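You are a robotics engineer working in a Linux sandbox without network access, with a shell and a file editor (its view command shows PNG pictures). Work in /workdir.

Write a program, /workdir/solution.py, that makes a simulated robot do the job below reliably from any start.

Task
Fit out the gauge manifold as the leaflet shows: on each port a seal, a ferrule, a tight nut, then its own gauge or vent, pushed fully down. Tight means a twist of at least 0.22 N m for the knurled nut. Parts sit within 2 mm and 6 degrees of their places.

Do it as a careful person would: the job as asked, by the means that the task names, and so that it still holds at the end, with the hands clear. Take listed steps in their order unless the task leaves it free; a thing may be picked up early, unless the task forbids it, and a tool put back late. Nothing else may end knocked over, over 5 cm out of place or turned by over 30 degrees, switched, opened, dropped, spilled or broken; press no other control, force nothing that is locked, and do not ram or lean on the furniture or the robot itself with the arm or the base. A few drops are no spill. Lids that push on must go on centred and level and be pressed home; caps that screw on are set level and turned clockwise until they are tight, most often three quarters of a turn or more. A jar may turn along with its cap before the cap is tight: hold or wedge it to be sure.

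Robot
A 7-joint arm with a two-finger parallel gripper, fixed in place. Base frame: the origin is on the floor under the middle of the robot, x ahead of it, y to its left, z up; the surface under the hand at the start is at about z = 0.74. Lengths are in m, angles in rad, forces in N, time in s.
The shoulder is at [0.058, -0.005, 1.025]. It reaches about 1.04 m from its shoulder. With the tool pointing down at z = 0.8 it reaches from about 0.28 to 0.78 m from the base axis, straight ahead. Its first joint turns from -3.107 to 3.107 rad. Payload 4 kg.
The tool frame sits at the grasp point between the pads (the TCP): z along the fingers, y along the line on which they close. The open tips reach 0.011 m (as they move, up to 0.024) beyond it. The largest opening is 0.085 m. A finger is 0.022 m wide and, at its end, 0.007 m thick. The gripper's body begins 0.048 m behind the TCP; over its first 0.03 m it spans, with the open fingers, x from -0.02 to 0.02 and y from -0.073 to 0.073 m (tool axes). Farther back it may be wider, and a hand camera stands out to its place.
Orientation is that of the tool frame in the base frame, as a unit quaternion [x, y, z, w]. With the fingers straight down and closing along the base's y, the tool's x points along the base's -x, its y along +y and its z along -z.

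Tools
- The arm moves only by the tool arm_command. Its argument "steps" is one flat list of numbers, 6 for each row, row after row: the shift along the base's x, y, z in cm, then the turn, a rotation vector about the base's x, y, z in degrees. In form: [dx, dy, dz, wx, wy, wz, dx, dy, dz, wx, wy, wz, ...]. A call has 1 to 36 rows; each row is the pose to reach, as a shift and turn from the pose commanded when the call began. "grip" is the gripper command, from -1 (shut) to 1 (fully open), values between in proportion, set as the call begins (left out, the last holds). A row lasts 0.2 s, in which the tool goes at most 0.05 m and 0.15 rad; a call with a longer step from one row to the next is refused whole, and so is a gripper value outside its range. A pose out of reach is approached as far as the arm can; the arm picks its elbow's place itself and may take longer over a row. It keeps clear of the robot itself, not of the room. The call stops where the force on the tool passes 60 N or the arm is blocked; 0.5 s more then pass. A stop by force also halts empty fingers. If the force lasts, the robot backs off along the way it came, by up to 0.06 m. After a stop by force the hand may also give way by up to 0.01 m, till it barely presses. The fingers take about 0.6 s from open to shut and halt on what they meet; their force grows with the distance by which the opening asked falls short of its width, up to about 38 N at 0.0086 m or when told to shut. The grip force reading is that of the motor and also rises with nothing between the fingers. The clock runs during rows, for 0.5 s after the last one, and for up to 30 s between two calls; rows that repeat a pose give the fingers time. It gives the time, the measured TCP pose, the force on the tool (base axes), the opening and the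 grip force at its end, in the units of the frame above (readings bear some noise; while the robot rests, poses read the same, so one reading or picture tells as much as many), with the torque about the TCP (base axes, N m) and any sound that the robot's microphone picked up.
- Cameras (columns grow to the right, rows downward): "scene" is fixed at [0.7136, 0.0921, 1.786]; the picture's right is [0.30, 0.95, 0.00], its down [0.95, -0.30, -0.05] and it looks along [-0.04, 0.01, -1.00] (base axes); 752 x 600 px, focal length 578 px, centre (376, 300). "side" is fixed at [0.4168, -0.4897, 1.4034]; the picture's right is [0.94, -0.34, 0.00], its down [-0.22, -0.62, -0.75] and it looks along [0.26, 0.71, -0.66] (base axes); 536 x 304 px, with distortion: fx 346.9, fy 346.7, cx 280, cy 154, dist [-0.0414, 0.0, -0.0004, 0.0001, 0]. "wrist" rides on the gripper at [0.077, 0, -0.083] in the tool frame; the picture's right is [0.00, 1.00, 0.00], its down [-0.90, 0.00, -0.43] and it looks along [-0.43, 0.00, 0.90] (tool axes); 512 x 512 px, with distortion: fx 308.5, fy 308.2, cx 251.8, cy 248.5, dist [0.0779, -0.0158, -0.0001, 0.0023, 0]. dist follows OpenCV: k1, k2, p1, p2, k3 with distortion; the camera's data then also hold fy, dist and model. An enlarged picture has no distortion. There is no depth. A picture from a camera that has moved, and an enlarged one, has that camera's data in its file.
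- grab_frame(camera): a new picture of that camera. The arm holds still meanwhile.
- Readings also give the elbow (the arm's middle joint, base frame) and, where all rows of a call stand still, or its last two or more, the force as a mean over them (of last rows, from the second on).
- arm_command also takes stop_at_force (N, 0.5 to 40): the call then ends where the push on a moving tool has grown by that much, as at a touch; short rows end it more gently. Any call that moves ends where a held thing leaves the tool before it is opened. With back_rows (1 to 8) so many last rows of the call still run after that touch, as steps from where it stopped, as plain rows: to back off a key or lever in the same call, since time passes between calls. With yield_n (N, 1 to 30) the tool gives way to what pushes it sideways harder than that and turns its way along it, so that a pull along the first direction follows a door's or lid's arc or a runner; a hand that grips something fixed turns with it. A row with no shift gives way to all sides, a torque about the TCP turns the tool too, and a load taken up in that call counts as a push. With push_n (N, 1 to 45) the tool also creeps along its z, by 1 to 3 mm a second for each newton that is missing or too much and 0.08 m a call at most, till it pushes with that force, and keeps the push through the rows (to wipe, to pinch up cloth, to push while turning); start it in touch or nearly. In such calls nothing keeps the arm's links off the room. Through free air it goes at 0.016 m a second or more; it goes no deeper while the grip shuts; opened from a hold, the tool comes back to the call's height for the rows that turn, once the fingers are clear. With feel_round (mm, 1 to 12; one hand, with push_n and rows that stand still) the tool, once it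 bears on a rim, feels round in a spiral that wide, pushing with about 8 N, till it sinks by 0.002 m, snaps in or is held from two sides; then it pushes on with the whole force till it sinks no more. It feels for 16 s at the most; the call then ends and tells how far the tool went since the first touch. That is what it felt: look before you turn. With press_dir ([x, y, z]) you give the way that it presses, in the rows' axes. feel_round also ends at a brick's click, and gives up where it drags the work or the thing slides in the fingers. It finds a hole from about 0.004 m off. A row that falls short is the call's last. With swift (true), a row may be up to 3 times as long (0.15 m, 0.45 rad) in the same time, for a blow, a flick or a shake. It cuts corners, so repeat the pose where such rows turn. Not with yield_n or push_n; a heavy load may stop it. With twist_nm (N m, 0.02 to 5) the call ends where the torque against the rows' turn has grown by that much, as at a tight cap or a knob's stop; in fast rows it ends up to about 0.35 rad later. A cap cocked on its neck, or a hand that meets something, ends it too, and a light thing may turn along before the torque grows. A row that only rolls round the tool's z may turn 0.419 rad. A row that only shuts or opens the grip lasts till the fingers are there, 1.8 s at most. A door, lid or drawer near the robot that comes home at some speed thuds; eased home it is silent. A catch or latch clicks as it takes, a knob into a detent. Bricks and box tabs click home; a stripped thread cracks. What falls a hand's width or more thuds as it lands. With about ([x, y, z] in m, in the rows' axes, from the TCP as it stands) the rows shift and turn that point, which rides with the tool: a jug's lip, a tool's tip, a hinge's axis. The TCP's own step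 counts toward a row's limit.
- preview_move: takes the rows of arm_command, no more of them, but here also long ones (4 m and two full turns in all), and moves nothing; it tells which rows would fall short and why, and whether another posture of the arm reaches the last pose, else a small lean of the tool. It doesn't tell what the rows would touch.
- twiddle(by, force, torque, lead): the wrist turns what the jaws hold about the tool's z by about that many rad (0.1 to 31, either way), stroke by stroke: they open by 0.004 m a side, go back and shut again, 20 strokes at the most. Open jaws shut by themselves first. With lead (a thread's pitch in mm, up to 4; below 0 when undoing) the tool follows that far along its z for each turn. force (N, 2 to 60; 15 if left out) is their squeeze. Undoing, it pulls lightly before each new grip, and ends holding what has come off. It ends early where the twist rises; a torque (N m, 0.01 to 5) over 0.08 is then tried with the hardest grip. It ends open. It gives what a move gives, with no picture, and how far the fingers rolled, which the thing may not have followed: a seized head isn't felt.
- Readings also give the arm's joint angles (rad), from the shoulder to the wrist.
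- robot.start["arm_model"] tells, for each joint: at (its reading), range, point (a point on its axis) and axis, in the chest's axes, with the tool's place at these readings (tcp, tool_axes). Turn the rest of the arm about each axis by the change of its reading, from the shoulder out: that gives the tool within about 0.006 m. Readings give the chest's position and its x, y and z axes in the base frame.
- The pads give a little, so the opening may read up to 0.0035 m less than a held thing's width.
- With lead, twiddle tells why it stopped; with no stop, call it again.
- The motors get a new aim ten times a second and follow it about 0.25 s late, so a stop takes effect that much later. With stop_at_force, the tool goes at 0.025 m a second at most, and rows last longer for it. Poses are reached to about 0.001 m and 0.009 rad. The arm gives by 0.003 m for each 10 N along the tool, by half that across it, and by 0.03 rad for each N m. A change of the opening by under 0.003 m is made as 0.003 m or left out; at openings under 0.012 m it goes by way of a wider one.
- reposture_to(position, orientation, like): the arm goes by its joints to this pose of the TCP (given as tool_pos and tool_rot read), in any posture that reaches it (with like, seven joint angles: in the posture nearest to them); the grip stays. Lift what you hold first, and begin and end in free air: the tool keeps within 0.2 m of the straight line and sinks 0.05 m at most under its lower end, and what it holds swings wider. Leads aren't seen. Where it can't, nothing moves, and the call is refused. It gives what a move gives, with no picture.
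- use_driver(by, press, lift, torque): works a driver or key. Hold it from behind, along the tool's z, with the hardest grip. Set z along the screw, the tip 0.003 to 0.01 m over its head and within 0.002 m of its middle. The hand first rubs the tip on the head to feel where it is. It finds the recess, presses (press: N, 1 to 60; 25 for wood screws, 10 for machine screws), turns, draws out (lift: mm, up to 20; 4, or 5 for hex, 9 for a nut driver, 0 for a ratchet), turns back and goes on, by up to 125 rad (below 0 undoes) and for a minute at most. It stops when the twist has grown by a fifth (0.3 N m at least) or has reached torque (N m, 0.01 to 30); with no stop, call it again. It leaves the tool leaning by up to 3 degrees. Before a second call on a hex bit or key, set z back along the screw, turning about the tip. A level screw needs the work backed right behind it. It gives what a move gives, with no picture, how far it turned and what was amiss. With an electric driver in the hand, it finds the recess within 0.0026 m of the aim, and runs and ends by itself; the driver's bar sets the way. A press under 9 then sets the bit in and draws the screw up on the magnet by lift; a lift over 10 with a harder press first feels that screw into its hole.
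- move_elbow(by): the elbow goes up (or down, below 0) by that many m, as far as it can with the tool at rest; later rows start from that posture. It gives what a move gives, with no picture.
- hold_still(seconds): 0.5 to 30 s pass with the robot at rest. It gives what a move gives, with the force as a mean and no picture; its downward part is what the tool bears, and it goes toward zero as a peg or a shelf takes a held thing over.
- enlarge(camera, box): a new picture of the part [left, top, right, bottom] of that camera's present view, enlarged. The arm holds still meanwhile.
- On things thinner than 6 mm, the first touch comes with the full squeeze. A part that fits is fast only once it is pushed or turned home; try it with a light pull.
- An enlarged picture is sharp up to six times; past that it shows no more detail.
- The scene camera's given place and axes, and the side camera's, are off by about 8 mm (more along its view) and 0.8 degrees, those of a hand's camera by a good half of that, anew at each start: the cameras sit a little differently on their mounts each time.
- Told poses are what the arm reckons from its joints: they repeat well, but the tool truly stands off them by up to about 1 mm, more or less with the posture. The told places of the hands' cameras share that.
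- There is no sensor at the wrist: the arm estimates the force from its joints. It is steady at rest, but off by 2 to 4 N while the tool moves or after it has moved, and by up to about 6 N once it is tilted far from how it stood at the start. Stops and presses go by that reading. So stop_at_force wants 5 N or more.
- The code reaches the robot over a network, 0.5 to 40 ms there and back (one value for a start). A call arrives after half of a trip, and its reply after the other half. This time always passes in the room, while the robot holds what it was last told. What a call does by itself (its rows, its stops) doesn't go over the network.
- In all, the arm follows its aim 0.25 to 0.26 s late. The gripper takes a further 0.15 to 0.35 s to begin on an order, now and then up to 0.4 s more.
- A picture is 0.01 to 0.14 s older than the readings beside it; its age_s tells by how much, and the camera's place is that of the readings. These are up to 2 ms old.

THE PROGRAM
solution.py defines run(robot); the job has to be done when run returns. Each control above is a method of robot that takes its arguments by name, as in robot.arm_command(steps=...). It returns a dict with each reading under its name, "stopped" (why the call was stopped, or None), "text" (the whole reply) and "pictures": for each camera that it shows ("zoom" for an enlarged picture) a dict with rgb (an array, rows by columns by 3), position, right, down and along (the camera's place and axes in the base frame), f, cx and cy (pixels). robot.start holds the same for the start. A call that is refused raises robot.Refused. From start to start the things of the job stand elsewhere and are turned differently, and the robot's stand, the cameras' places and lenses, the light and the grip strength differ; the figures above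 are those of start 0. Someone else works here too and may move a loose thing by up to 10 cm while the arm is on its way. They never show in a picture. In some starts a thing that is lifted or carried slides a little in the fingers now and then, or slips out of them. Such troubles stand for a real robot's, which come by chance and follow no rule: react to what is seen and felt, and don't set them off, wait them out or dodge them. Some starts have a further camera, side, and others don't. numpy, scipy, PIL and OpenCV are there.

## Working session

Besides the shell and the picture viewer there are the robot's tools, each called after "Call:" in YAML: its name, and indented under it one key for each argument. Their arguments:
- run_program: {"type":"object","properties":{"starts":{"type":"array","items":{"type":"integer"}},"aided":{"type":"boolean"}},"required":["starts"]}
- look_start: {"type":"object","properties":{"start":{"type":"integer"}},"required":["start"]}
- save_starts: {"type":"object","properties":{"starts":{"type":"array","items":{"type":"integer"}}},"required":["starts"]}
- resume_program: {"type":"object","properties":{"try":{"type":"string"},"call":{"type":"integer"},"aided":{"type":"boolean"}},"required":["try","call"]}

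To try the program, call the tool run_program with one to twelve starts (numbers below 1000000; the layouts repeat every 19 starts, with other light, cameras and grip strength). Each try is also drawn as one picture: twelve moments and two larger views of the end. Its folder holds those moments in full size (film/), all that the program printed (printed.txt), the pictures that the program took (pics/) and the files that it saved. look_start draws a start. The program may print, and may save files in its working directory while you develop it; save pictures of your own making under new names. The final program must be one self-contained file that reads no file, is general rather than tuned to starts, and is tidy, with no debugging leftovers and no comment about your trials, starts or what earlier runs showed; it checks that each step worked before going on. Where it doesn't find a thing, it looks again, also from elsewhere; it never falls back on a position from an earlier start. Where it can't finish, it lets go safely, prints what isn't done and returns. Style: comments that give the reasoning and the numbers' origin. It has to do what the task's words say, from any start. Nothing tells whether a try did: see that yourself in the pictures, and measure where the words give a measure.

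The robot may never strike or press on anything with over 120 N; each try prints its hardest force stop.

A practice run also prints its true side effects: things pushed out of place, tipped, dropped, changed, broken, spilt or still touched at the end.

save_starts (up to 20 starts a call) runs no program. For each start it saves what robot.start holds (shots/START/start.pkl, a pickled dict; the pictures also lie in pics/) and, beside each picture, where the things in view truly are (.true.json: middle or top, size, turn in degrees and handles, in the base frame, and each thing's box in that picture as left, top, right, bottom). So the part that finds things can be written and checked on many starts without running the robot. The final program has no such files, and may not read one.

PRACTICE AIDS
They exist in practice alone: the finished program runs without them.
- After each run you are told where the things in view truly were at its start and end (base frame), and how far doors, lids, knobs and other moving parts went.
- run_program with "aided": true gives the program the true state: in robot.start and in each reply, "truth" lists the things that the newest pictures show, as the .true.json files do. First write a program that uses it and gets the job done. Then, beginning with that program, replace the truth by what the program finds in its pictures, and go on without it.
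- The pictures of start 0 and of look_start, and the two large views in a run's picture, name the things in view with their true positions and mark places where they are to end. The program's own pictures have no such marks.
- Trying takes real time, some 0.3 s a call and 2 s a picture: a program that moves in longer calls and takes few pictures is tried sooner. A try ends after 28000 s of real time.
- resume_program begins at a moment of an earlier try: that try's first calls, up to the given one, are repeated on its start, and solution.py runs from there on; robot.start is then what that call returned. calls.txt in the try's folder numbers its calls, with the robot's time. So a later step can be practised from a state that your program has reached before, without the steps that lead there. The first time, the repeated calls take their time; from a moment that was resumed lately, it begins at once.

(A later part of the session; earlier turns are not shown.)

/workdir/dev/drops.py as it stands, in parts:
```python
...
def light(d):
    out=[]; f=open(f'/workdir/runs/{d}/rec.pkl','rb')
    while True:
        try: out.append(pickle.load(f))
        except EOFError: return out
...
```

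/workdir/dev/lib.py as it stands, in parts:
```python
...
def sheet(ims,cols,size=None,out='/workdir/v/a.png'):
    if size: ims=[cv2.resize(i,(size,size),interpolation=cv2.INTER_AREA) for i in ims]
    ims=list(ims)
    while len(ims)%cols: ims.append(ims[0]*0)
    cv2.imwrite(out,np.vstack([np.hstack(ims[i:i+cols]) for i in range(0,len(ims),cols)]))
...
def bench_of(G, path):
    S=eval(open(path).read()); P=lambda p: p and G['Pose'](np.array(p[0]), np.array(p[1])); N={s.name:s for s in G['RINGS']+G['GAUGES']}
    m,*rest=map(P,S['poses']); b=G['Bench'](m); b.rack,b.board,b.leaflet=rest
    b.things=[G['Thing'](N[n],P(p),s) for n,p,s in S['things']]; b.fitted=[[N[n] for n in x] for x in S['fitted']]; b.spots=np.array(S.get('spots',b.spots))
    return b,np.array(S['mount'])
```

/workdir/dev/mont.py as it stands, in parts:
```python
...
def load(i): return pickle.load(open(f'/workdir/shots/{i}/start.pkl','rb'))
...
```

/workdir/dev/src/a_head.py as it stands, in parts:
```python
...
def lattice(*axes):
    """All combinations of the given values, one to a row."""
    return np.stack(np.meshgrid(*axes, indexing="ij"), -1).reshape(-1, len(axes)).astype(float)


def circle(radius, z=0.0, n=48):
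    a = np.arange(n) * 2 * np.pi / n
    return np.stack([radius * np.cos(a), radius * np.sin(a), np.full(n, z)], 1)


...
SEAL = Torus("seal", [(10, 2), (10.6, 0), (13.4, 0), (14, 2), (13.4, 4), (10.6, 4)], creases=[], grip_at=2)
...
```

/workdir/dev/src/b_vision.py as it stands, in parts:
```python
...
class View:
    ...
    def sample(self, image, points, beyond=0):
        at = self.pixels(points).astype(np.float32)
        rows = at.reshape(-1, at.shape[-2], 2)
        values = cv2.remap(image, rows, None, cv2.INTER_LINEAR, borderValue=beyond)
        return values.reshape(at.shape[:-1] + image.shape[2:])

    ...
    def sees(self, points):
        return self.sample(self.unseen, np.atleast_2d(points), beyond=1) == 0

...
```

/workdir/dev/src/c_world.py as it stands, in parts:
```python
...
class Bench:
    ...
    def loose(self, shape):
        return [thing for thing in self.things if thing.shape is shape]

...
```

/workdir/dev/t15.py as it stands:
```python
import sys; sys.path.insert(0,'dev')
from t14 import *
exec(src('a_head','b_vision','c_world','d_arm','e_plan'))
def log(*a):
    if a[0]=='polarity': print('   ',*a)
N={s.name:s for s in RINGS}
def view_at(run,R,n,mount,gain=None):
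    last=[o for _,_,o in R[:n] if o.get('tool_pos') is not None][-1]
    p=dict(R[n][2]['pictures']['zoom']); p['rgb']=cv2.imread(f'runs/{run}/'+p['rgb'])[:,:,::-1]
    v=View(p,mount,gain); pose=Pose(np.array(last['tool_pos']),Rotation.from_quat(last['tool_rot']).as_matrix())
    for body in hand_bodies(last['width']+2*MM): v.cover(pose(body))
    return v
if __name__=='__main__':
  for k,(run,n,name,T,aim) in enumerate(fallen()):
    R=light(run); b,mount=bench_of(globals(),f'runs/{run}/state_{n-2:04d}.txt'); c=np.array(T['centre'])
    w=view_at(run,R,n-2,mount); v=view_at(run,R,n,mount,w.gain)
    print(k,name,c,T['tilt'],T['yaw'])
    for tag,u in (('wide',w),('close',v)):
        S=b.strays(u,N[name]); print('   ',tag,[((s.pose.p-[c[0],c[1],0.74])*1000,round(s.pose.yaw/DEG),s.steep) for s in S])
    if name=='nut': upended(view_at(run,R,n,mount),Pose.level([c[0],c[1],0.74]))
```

View /workdir/v/a.png

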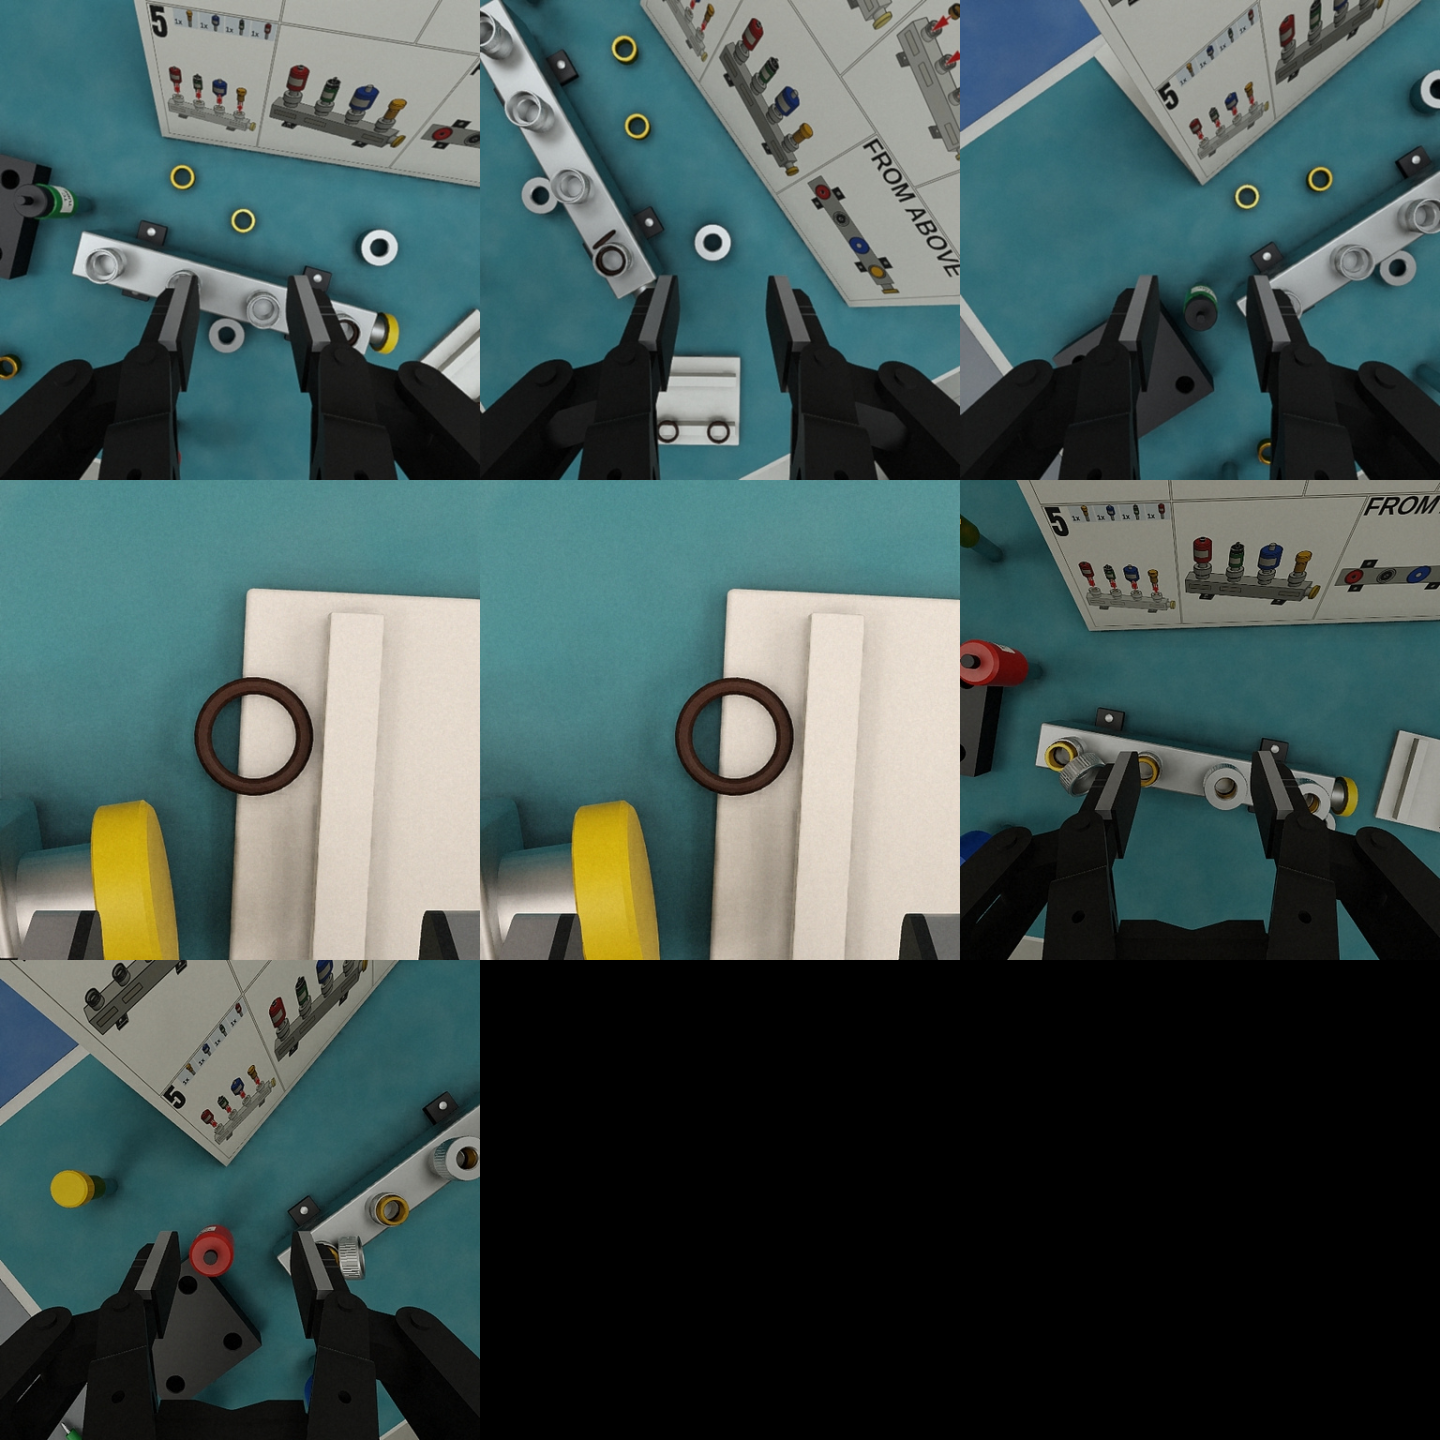

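```bash
cd /workdir; cat dev/drops.py; cat dev/t14.py; for d in runs/02[6-9]_* runs/03[0-6]_*; do grep -H -B3 "held thing left\|slipped out" $d/log.txt | grep "TROUBLE" | cut -c1-140; done
```

```text
import sys; sys.path.insert(0,'dev')
import pickle,glob,os,numpy as np,re
np.set_printoptions(precision=3,suppress=True,linewidth=200)
def light(d):
    out=[]; f=open(f'/workdir/runs/{d}/rec.pkl','rb')
    while True:
        try: out.append(pickle.load(f))
        except EOFError: return out
if __name__=='__main__':
  for run in [r[5:] for a in sys.argv[1:] for r in sorted(glob.glob(f'runs/{a}*')) if os.path.exists(r+'/rec.pkl')]:
    R=light(run)
    for i,(n,kw,o) in enumerate(R):
        if o.get('stopped') and 'left the tool' in o['stopped']:
            g=max(j for j in range(i) if R[j][0]=='arm_command' and 'grip' in R[j][1] and len(R[j][1]['steps'])==6)
            p0=np.array(R[g][2]['tool_pos'])
            name=[m for m in re.findall(r'\[(\d+)\] measure (\w+)',open(f'runs/{run}/log.txt').read()) if int(m[0])<=i][-1][1]
            def T(j): return [t for t in R[j][2].get('truth') or [] if name in t['name'] and 'board' not in t['name'] and not (name=='thermal' and 'couple' in t['name'])]
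            before=[np.array(t['centre']) for j in range(max(0,g-40),g) for t in T(j) if np.linalg.norm(np.array(t['centre'])-p0)>0.06]
            print(run,i,name,'t %.1f'%(o['time_s']-R[g][2]['time_s']),'calls',i-g,'from',p0,'to',np.array(o['tool_pos']),'w',R[g][2]['width'],R[g][2]['gripper_force'],'->',o['width'],o['stopped'][:17])
            seen=None
            for j in range(i,min(i+9,len(R))):
                now=[(t['centre'],t.get('tilt')) for t in T(j) if all(np.linalg.norm(b-t['centre'])>0.003 for b in before)]
                if now and now!=seen: print('      ',j,now); seen=now
import sys,re; sys.path.insert(0,'dev')
from lib import *
from drops import light
def fallen():
    out=[]
    for run in sorted(glob.glob('runs/035_start*')):
        run=run[5:]
        for l in open(f'runs/{run}/log.txt'):
            m=re.match(r'\[(\d+)\] FALLEN (\w+) (\{.*\}) aim (.*)',l)
            if m: out.append((run,int(m[1]),m[2],eval(m[3]),np.array(eval(m[4]))))
    return out
if __name__=='__main__':
    ims=[]
    for k,(run,n,name,T,aim) in enumerate(fallen()):
        print(k,run,n,name,T['centre'],T.get('tilt'),T.get('yaw'))
        im=cv2.imread(f'runs/{run}/p{n:04d}_zoom.jpg'); im=cv2.resize(im,(200,200),interpolation=cv2.INTER_AREA); cv2.putText(im,'%d %s %s'%(k,name[:3],T.get('tilt')),(3,14),0,.45,(0,0,255),1); ims.append(im)
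    sheet(ims,8)
runs/026_start7/log.txt:[169] TROUBLE stopped in row 6: the held thing left the tool; the commanded pose is now the measured one
runs/026_start7/log.txt-[975] TROUBLE the cold cathode gauge does not go in
runs/026_start7/log.txt:[977] TROUBLE stopped in row 5: the held thing left the tool; the commanded pose is now the measured one
runs/031_start27/log.txt:[86] TROUBLE stopped in row 6: the held thing left the tool; the commanded pose is now the measured one
runs/034_start29/log.txt:[35] TROUBLE stopped in row 5: the held thing left the tool; the commanded pose is now the measured one
runs/034_start29/log.txt:[185] TROUBLE stopped in row 8: the held thing left the tool; the commanded pose is now the measured one
runs/034_start31/log.txt:[224] TROUBLE stopped in row 9: the held thing left the tool; the commanded pose is now the measured one
runs/034_start31/log.txt:[496] TROUBLE stopped in row 7: the held thing left the tool; the commanded pose is now the measured one
runs/034_start32/log.txt:[119] TROUBLE stopped in row 9: the held thing left the tool; the commanded pose is now the measured one
runs/034_start32/log.txt:[284] TROUBLE stopped in row 8: the held thing left the tool; the commanded pose is now the measured one
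runs/034_start35/log.txt:[170] TROUBLE stopped in row 6: the held thing left the tool; the commanded pose is now the measured one
runs/034_start39/log.txt:[418] TROUBLE stopped in row 6: the held thing left the tool; the commanded pose is now the measured one
runs/035_start34/log.txt:[183] TROUBLE stopped in row 9: the held thing left the tool; the commanded pose is now the measured one
runs/035_start39/log.txt:[48] TROUBLE stopped in row 8: the held thing left the tool; the commanded pose is now the measured one
runs/036_start42/log.txt:[123] TROUBLE stopped in row 13: the held thing left the tool; the commanded pose is now the measured one
runs/036_start42/log.txt:[595] TROUBLE stopped in row 6: the held thing left the tool; the commanded pose is now the measured one
runs/036_start45/log.txt:[273] TROUBLE stopped in row 8: the held thing left the tool; the commanded pose is now the measured one
runs/036_start45/log.txt:[401] TROUBLE stopped in row 6: the held thing left the tool; the commanded pose is now the measured one
runs/036_start49/log.txt:[65] TROUBLE stopped in row 8: the held thing left the tool; the commanded pose is now the measured one
runs/036_start49/log.txt:[294] TROUBLE stopped in row 8: the held thing left the tool; the commanded pose is now the measured one
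runs/036_start56/log.txt:[93] TROUBLE stopped in row 7: the held thing left the tool; the commanded pose is now the measured one
runs/036_start56/log.txt:[169] TROUBLE stopped in row 9: the held thing left the tool; the commanded pose is now the measured one
runs/036_start56/log.txt-[209] TROUBLE the arm fell short
runs/036_start56/log.txt:[211] TROUBLE the seal has slipped out
runs/036_start59/log.txt:[99] TROUBLE stopped in row 14: the held thing left the tool; the commanded pose is now the measured one
runs/036_start59/log.txt:[109] TROUBLE stopped in row 8: the held thing left the tool; the commanded pose is now the measured one
runs/036_start59/log.txt:[566] TROUBLE stopped in row 6: the held thing left the tool; the commanded pose is now the measured onegrep: runs/027_start0/log.txt: No such file or directory
grep: runs/028_start7/log.txt: No such file or directory
grep: runs/030_start18/log.txt: No such file or directory
```

```bash
cd /workdir; python3 - <<'E'
import sys; sys.path.insert(0,'dev')
from lib import *
ims=[cv2.resize(cv2.imread(f'shots/{i}/pics/000_scene.png'),(480,383)) for i in range(12)]
sheet(ims,3)
for i in range(19):
    j=json.load(open(f'shots/{i}/pics/000_scene.json')); print(i,{k:(np.round(v,2).tolist() if not isinstance(v,str) else v) for k,v in j.items() if k in('position','along','f','width','height','cx','cy')})
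E
```

```text
0 {'position': [0.71, 0.09, 1.79], 'along': [-0.04, 0.01, -1.0], 'f': 577.8, 'cx': 376.0, 'cy': 300.0}
1 {'position': [0.63, 0.18, 1.81], 'along': [-0.15, 0.09, -0.99], 'f': 597.7, 'cx': 376.0, 'cy': 300.0}
2 {'position': [0.35, 0.34, 1.82], 'along': [0.29, -0.12, -0.95], 'f': 667.7, 'cx': 376.0, 'cy': 300.0}
3 {'position': [0.28, -0.13, 1.86], 'along': [0.14, -0.22, -0.96], 'f': 619.1, 'cx': 376.0, 'cy': 300.0}
4 {'position': [0.29, 0.29, 1.78], 'along': [0.15, -0.2, -0.97], 'f': 605.1, 'cx': 376.0, 'cy': 300.0}
5 {'position': [0.31, 0.17, 1.83], 'along': [0.26, 0.07, -0.96], 'f': 785.3, 'cx': 376.0, 'cy': 300.0}
6 {'position': [0.66, 0.08, 1.78], 'along': [-0.04, 0.04, -1.0], 'f': 639.6, 'cx': 376.0, 'cy': 300.0}
7 {'position': [0.65, 0.3, 2.19], 'along': [-0.04, -0.03, -1.0], 'f': 824.2, 'cx': 376.0, 'cy': 300.0}
8 {'position': [0.46, 0.06, 1.81], 'along': [-0.0, -0.27, -0.96], 'f': 631.6, 'cx': 376.0, 'cy': 300.0}
9 {'position': [0.35, 0.27, 1.77], 'along': [0.34, -0.17, -0.92], 'f': 756.2, 'cx': 376.0, 'cy': 300.0}
10 {'position': [0.7, 0.11, 1.87], 'along': [-0.06, -0.05, -1.0], 'f': 568.3, 'cx': 376.0, 'cy': 300.0}
11 {'position': [0.22, -0.13, 1.83], 'along': [0.29, 0.19, -0.94], 'f': 795.2, 'cx': 376.0, 'cy': 300.0}
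12 {'position': [0.21, 0.39, 1.8], 'along': [0.31, -0.14, -0.94], 'f': 607.4, 'cx': 376.0, 'cy': 300.0}
13 {'position': [0.31, -0.09, 1.8], 'along': [0.34, 0.2, -0.92], 'f': 824.2, 'cx': 376.0, 'cy': 300.0}
14 {'position': [0.38, -0.18, 1.74], 'along': [0.24, 0.15, -0.96], 'f': 552.8, 'cx': 376.0, 'cy': 300.0}
15 {'position': [0.39, 0.2, 1.84], 'along': [0.19, -0.06, -0.98], 'f': 739.3, 'cx': 376.0, 'cy': 300.0}
16 {'position': [0.6, 0.23, 1.82], 'along': [-0.07, 0.0, -1.0], 'f': 687.7, 'cx': 376.0, 'cy': 300.0}
17 {'position': [0.23, 0.2, 1.84], 'along': [0.28, -0.12, -0.95], 'f': 790.4, 'cx': 376.0, 'cy': 300.0}
18 {'position': [0.43, 0.22, 1.87], 'along': [0.22, -0.05, -0.97], 'f': 791.9, 'cx': 376.0, 'cy': 300.0}
```

View /workdir/v/a.png

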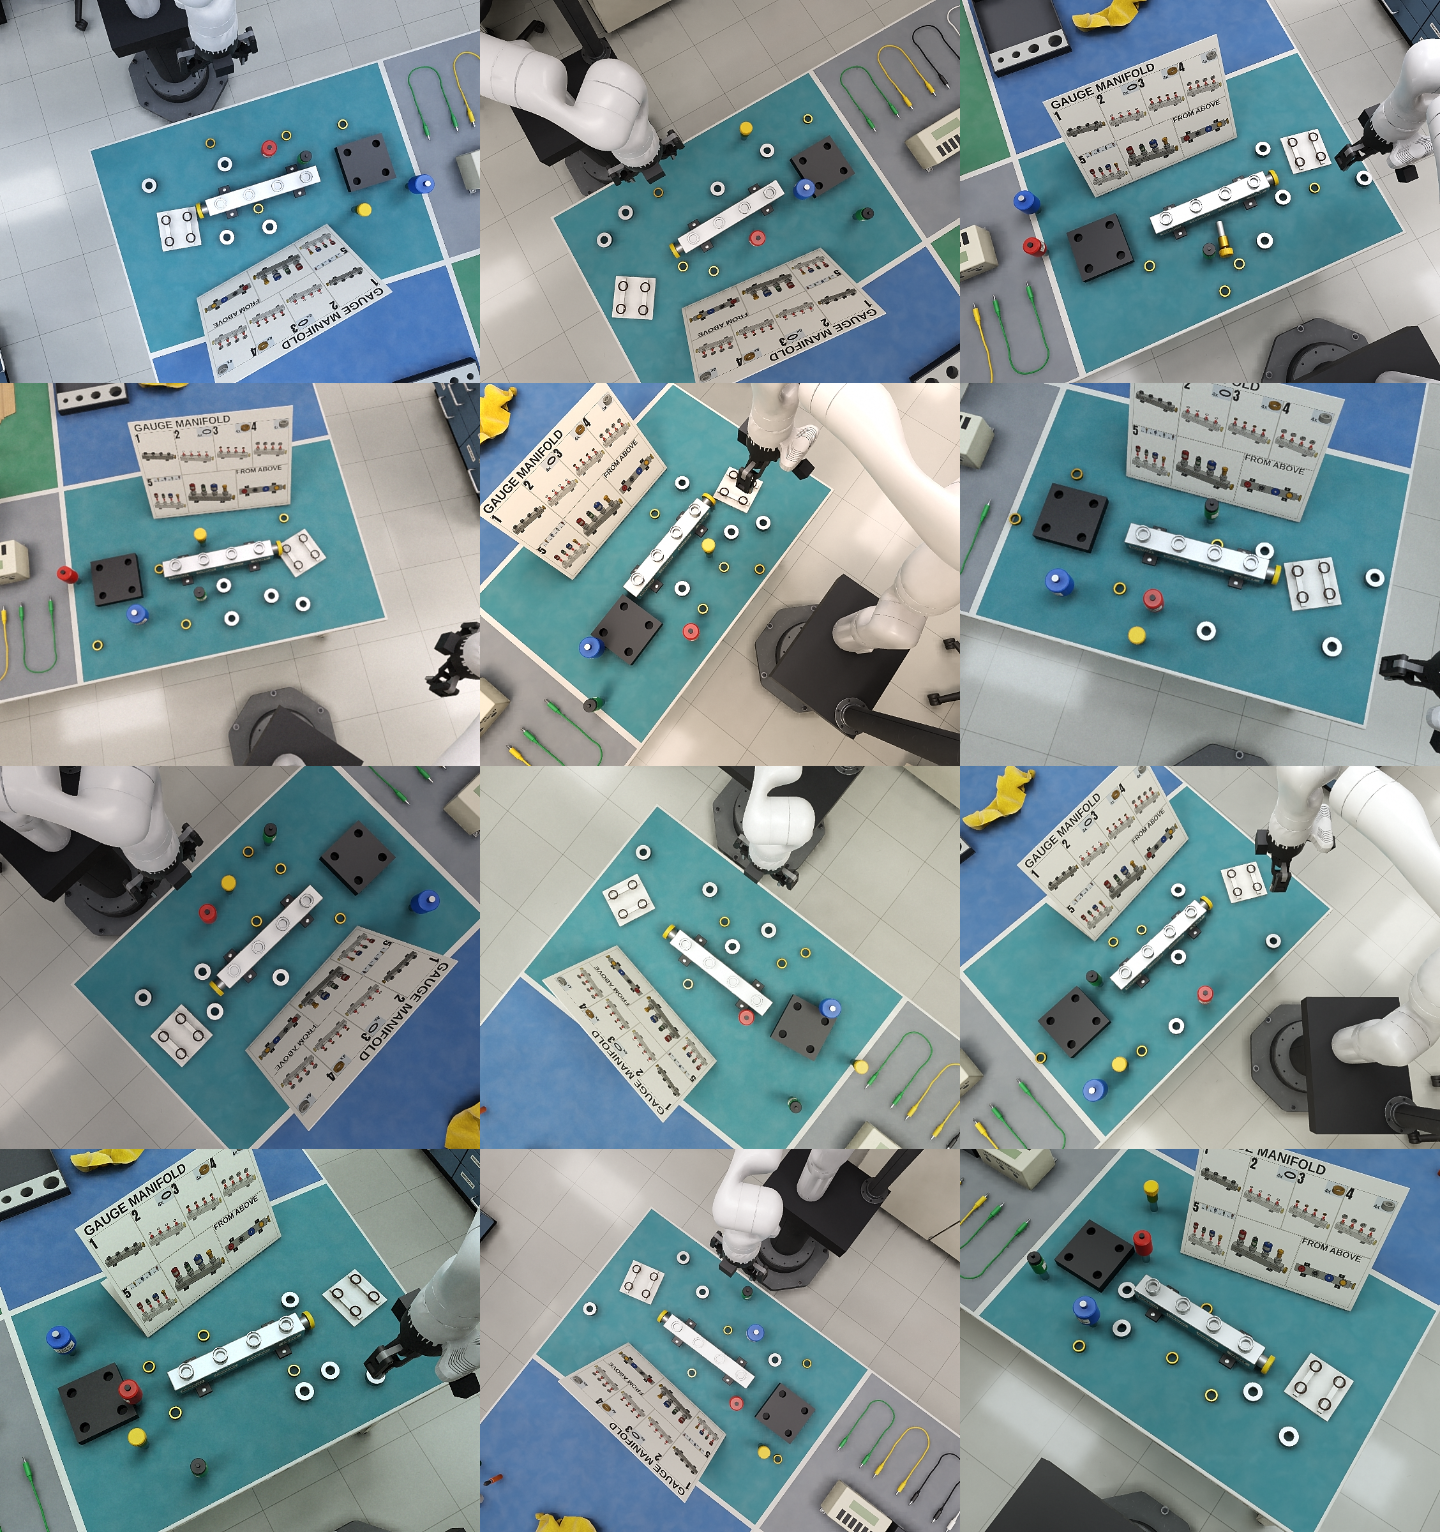

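```bash
cd /workdir; python3 dev/drops.py 026 031 034 035 036 2>&1 | cut -c1-210
```

```text
031_start27 86 seal t 3.9 calls 2 from [ 0.302 -0.507  0.779] to [ 0.44  -0.421  0.893] w 0.0132 19.1 -> 0.004 stopped in row 6:
       86 [([0.425, -0.408, 0.747], 26)]
       87 [([0.422, -0.408, 0.742], 0)]
034_start29 35 seal t 3.7 calls 2 from [ 0.661 -0.209  0.779] to [ 0.65  -0.084  0.9  ] w 0.0128 28.6 -> 0.0044 stopped in row 5:
       35 [([0.263, -0.075, 0.312], 94)]
       36 [([0.172, -0.032, 0.048], 180)]
034_start29 185 ferrule t 4.4 calls 2 from [0.53  0.327 0.767] to [0.646 0.093 0.898] w 0.0276 34.7 -> 0.0176 stopped in row 8:
       189 [([0.544, 0.108, 0.754], 90)]
034_start31 224 nut t 2.6 calls 1 from [0.651 0.093 0.765] to [0.652 0.093 0.888] w 0.0405 35.3 -> 0.0316 stopped in row 9:
       224 [([0.68, -0.002, 0.754], 173)]
       225 [([0.68, -0.001, 0.753], 166)]
034_start31 496 vent t 1.8 calls 1 from [ 0.488 -0.04   0.77 ] to [ 0.489 -0.04   0.846] w 0.0332 41.9 -> 0.0257 stopped in row 7:
       496 [([0.52, -0.044, 0.754], 84)]
034_start32 119 ferrule t 2.2 calls 1 from [0.549 0.479 0.767] to [0.549 0.479 0.889] w 0.0275 23.4 -> 0.0191 stopped in row 9:
       119 [([0.54, 0.482, 0.745], 180)]
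034_start32 284 nut t 1.9 calls 1 from [0.767 0.321 0.767] to [0.752 0.313 0.883] w 0.0407 23.5 -> 0.0304 stopped in row 8:
       284 [([0.757, 0.317, 0.75], 1)]
       285 [([0.757, 0.317, 0.749], 0)]
034_start35 170 nut t 1.6 calls 1 from [0.549 0.148 0.764] to [0.549 0.148 0.827] w 0.0409 35.2 -> 0.0318 stopped in row 6:
       170 [([0.546, 0.144, 0.749], 0)]
034_start39 418 cold t 1.4 calls 1 from [0.624 0.461 0.83 ] to [0.623 0.461 0.887] w 0.05 29.0 -> 0.0411 stopped in row 6:
       418 [([0.627, 0.461, 0.795], 0)]
035_start34 183 nut t 2.5 calls 1 from [0.491 0.128 0.764] to [0.492 0.128 0.888] w 0.0405 25.1 -> 0.0315 stopped in row 9:
035_start39 48 seal t 2.1 calls 1 from [ 0.595 -0.088  0.778] to [ 0.594 -0.088  0.889] w 0.0133 28.3 -> 0.0041 stopped in row 8:
       48 [([0.611, -0.07, 0.748], 180)]
036_start42 123 seal t 5.3 calls 2 from [ 0.5   -0.085  0.764] to [0.545 0.228 0.901] w 0.0127 32.8 -> 0.004 stopped in row 13
       123 [([0.448, 0.173, 0.755], 53)]
       124 [([0.407, 0.215, 0.742], 180)]
036_start42 595 thermal t 1.4 calls 1 from [0.385 0.372 0.833] to [0.384 0.372 0.89 ] w 0.0396 34.6 -> 0.0308 stopped in row 6:
       595 [([0.385, 0.37, 0.794], 1)]
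       596 [([0.385, 0.37, 0.794], 0)]
036_start45 273 nut t 4.3 calls 2 from [0.454 0.283 0.765] to [0.599 0.119 0.896] w 0.0408 33.5 -> 0.032 stopped in row 8:
036_start45 401 nut t 1.5 calls 1 from [0.473 0.092 0.765] to [0.473 0.093 0.835] w 0.0403 39.8 -> 0.0325 stopped in row 6:
036_start48 120 seal t 22.4 calls 16 from [0.546 0.419 0.762] to [0.59  0.388 0.767] w 0.036 0.0 -> 0.0036 stopped in row 1:
       120 [([0.589, 0.389, 0.741], 180)]
       121 [([0.589, 0.389, 0.742], 180)]
036_start49 65 seal t 2.3 calls 1 from [ 0.643 -0.158  0.778] to [ 0.644 -0.159  0.889] w 0.0128 31.1 -> 0.0044 stopped in row 8:
       65 [([0.638, -0.127, 0.751], 146)]
       66 [([0.635, -0.129, 0.747], 156)]
036_start49 294 ferrule t 2.0 calls 1 from [0.397 0.301 0.767] to [0.396 0.301 0.886] w 0.0272 32.0 -> 0.0196 stopped in row 8:
       294 [([0.398, 0.312, 0.745], 0)]
036_start56 93 seal t 6.3 calls 5 from [ 0.655 -0.115  0.778] to [0.685 0.151 0.862] w 0.0129 25.7 -> 0.0047 stopped in row 7:
       93 [([0.644, 0.197, 0.771], 107)]
       94 [([0.597, 0.148, 0.742], 0)]
036_start56 169 seal t 2.2 calls 1 from [0.541 0.189 0.764] to [0.541 0.19  0.888] w 0.0129 30.8 -> 0.0031 stopped in row 9:
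       169 [([0.529, 0.163, 0.753], 75)]
       170 [([0.521, 0.144, 0.742], 180)]
036_start56 210 seal t 10.8 calls 3 from [ 0.711 -0.106  0.764] to [0.527 0.418 0.889] w 0.0129 35.9 -> 0.0 stopped in row 20
       210 [([0.478, 0.381, 0.749], 142)]
       211 [([0.479, 0.382, 0.749], 142)]
036_start59 99 seal t 5.5 calls 2 from [0.436 0.489 0.764] to [0.6   0.07  0.901] w 0.0125 34.3 -> 0.0029 stopped in row 14
       99 [([0.624, -0.021, 0.755], 85)]
       100 [([0.649, -0.019, 0.742], 0)]
036_start59 109 seal t 2.4 calls 1 from [ 0.701 -0.128  0.779] to [ 0.702 -0.129  0.888] w 0.0128 31.1 -> 0.004 stopped in row 8:
       109 [([0.707, -0.121, 0.757], 73)]
       110 [([0.707, -0.121, 0.756], 44)]
036_start59 296 seal t 12.9 calls 9 from [0.436 0.489 0.762] to [0.435 0.489 0.763] w 0.0355 0.0 -> 0.0035 stopped in row 1:
       296 [([0.436, 0.491, 0.751], 94)]
       297 [([0.431, 0.496, 0.748], 31)]
       298 [([0.428, 0.497, 0.742], 0)]
036_start59 566 nut t 1.6 calls 1 from [ 0.541 -0.196  0.765] to [ 0.542 -0.196  0.829] w 0.0408 34.3 -> 0.0317 stopped in row 6:
       566 [([0.54, -0.187, 0.749], 0)]
```

```bash
cd /workdir; cat > dev/t17.py <<'E'
import sys; sys.path.insert(0,'dev')
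from t15 import *
for run in sorted(glob.glob('runs/03[46]_start*')):
    run=run[5:]; R=light(run); st=sorted(glob.glob(f'runs/{run}/state_*.txt'))[0]; b,mount=bench_of(globals(),st)
    n=22
    w=view_at(run,R,n,mount); z=view_at(run,R,23,mount,w.gain)
    out=[]
    for v in (w,z):
        P=np.vstack([t.middle+circle(0.012,0.001) for t in b.loose(SEAL)]); P=P[v.sees(P)]
        c=v.sample(v.even,P); out.append((np.median(c,0).round(0),np.percentile(c[:,0]/c[:,1],[10,50]).round(2)))
    P=b.manifold(lattice([-.11,-.09,.09,.11],[.04,.06],[.006])); P=P[w.sees(P)]
    print(run,out,'bracket',np.median(w.sample(w.even,P),0).round(0) if len(P) else None, w.rgb.shape, w.gain)
E
python3 dev/t17.py; python3 - <<'E'
import sys; sys.path.insert(0,'dev')
from lib import *
fs=['46/p0180','50/p0025','50/p0027','50/p0283','50/p0350','50/p0352','50/d0374','50/p0128','50/d0165']
for f in fs: print(f, glob.glob(f'runs/036_start{f}*.jpg'))
sheet([cv2.imread(glob.glob(f'runs/036_start{f}*.jpg')[0]) for f in fs if glob.glob(f'runs/036_start{f}*.jpg')],3,480)
E
```

```text
034_start29 [(array([81., 72., 68.], dtype=float32), array([1.08, 1.12])), (array([61., 41., 34.], dtype=float32), array([1.44, 1.52]))] bracket [ 64.  94. 101.] (512, 512, 3) [1.193 1.204 1.246]
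034_start30 [(array([91., 88., 85.], dtype=float32), array([1.  , 1.04])), (array([53., 36., 30.], dtype=float32), array([1.43, 1.47]))] bracket [ 71. 103. 108.] (512, 512, 3) [0.861 0.903 0.922]
034_start31 [(array([81., 77., 74.], dtype=float32), array([1.01, 1.08])), (array([50., 36., 31.], dtype=float32), array([1.02, 1.38]))] bracket [ 61.  93. 101.] (512, 512, 3) [0.85  0.915 0.928]
034_start32 [(array([117., 109., 104.], dtype=float32), array([1.06, 1.09])), (array([63., 42., 34.], dtype=float32), array([1.08, 1.52]))] bracket [ 67.  94. 100.] (512, 512, 3) [1.388 1.327 1.291]
034_start33 [(array([115., 109., 105.], dtype=float32), array([1.03, 1.06])), (array([74., 50., 42.], dtype=float32), array([1.05, 1.46]))] bracket [ 64.  94. 101.] (512, 512, 3) [1.214 1.193 1.193]
034_start34 [(array([119., 116., 113.], dtype=float32), array([1.01, 1.03])), (array([64., 44., 38.], dtype=float32), array([1.02, 1.43]))] bracket [ 68.  99. 106.] (512, 512, 3) [1.015 1.032 1.029]
034_start35 [(array([90., 82., 80.], dtype=float32), array([1.06, 1.1 ])), (array([67., 46., 39.], dtype=float32), array([1.19, 1.48]))] bracket [62. 90. 99.] (512, 512, 3) [1.214 1.161 1.145]
034_start36 [(array([128., 119., 115.], dtype=float32), array([1.04, 1.07])), (array([98., 88., 83.], dtype=float32), array([1.04, 1.09]))] bracket [65. 93. 99.] (512, 512, 3) [1.214 1.215 1.303]
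034_start37 [(array([116., 116., 115.], dtype=float32), array([0.98, 0.99])), (array([62., 46., 39.], dtype=float32), array([1.  , 1.34]))] bracket [ 67.  98. 106.] (512, 512, 3) [0.81  0.85  0.861]
034_start38 [(array([84., 72., 67.], dtype=float32), array([1.07, 1.15])), (array([58., 37., 30.], dtype=float32), array([1.48, 1.54]))] bracket [64. 84. 90.] (512, 512, 3) [1.133 1.171 1.203]
034_start39 [(array([74., 69., 67.], dtype=float32), array([1.03, 1.06])), (array([61., 45., 39.], dtype=float32), array([1.31, 1.37]))] bracket [ 68. 101. 108.] (512, 512, 3) [0.8   0.798 0.798]
034_start40 [(array([86., 77., 71.], dtype=float32), array([1.06, 1.11])), (array([71., 47., 39.], dtype=float32), array([1.44, 1.51]))] bracket [63. 93. 99.] (512, 512, 3) [1.308 1.313 1.34 ]
46/p0180 ['runs/036_start46/p0180_zoom.jpg']
50/p0025 ['runs/036_start50/p0025_zoom.jpg']
50/p0027 ['runs/036_start50/p0027_zoom.jpg']
50/p0283 ['runs/036_start50/p0283_zoom.jpg']
50/p0350 ['runs/036_start50/p0350_zoom.jpg']
50/p0352 ['runs/036_start50/p0352_zoom.jpg']
50/d0374 ['runs/036_start50/d0374.jpg']
50/p0128 ['runs/036_start50/p0128_zoom.jpg']
50/d0165 ['runs/036_start50/d0165.jpg']Traceback (most recent call last):
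  File "/workdir/dev/t17.py", line 6, in <module>
    w=view_at(run,R,n,mount); z=view_at(run,R,23,mount,w.gain)
                                ~~~~~~~^^^^^^^^^^^^^^^^^^^^^^^
  File "/workdir/dev/t15.py", line 9, in view_at
    p=dict(R[n][2]['pictures']['zoom']); p['rgb']=cv2.imread(f'runs/{run}/'+p['rgb'])[:,:,::-1]
           ~~~~~~~~~~~~~~~~~~~^^^^^^^^
KeyError: 'zoom'
```

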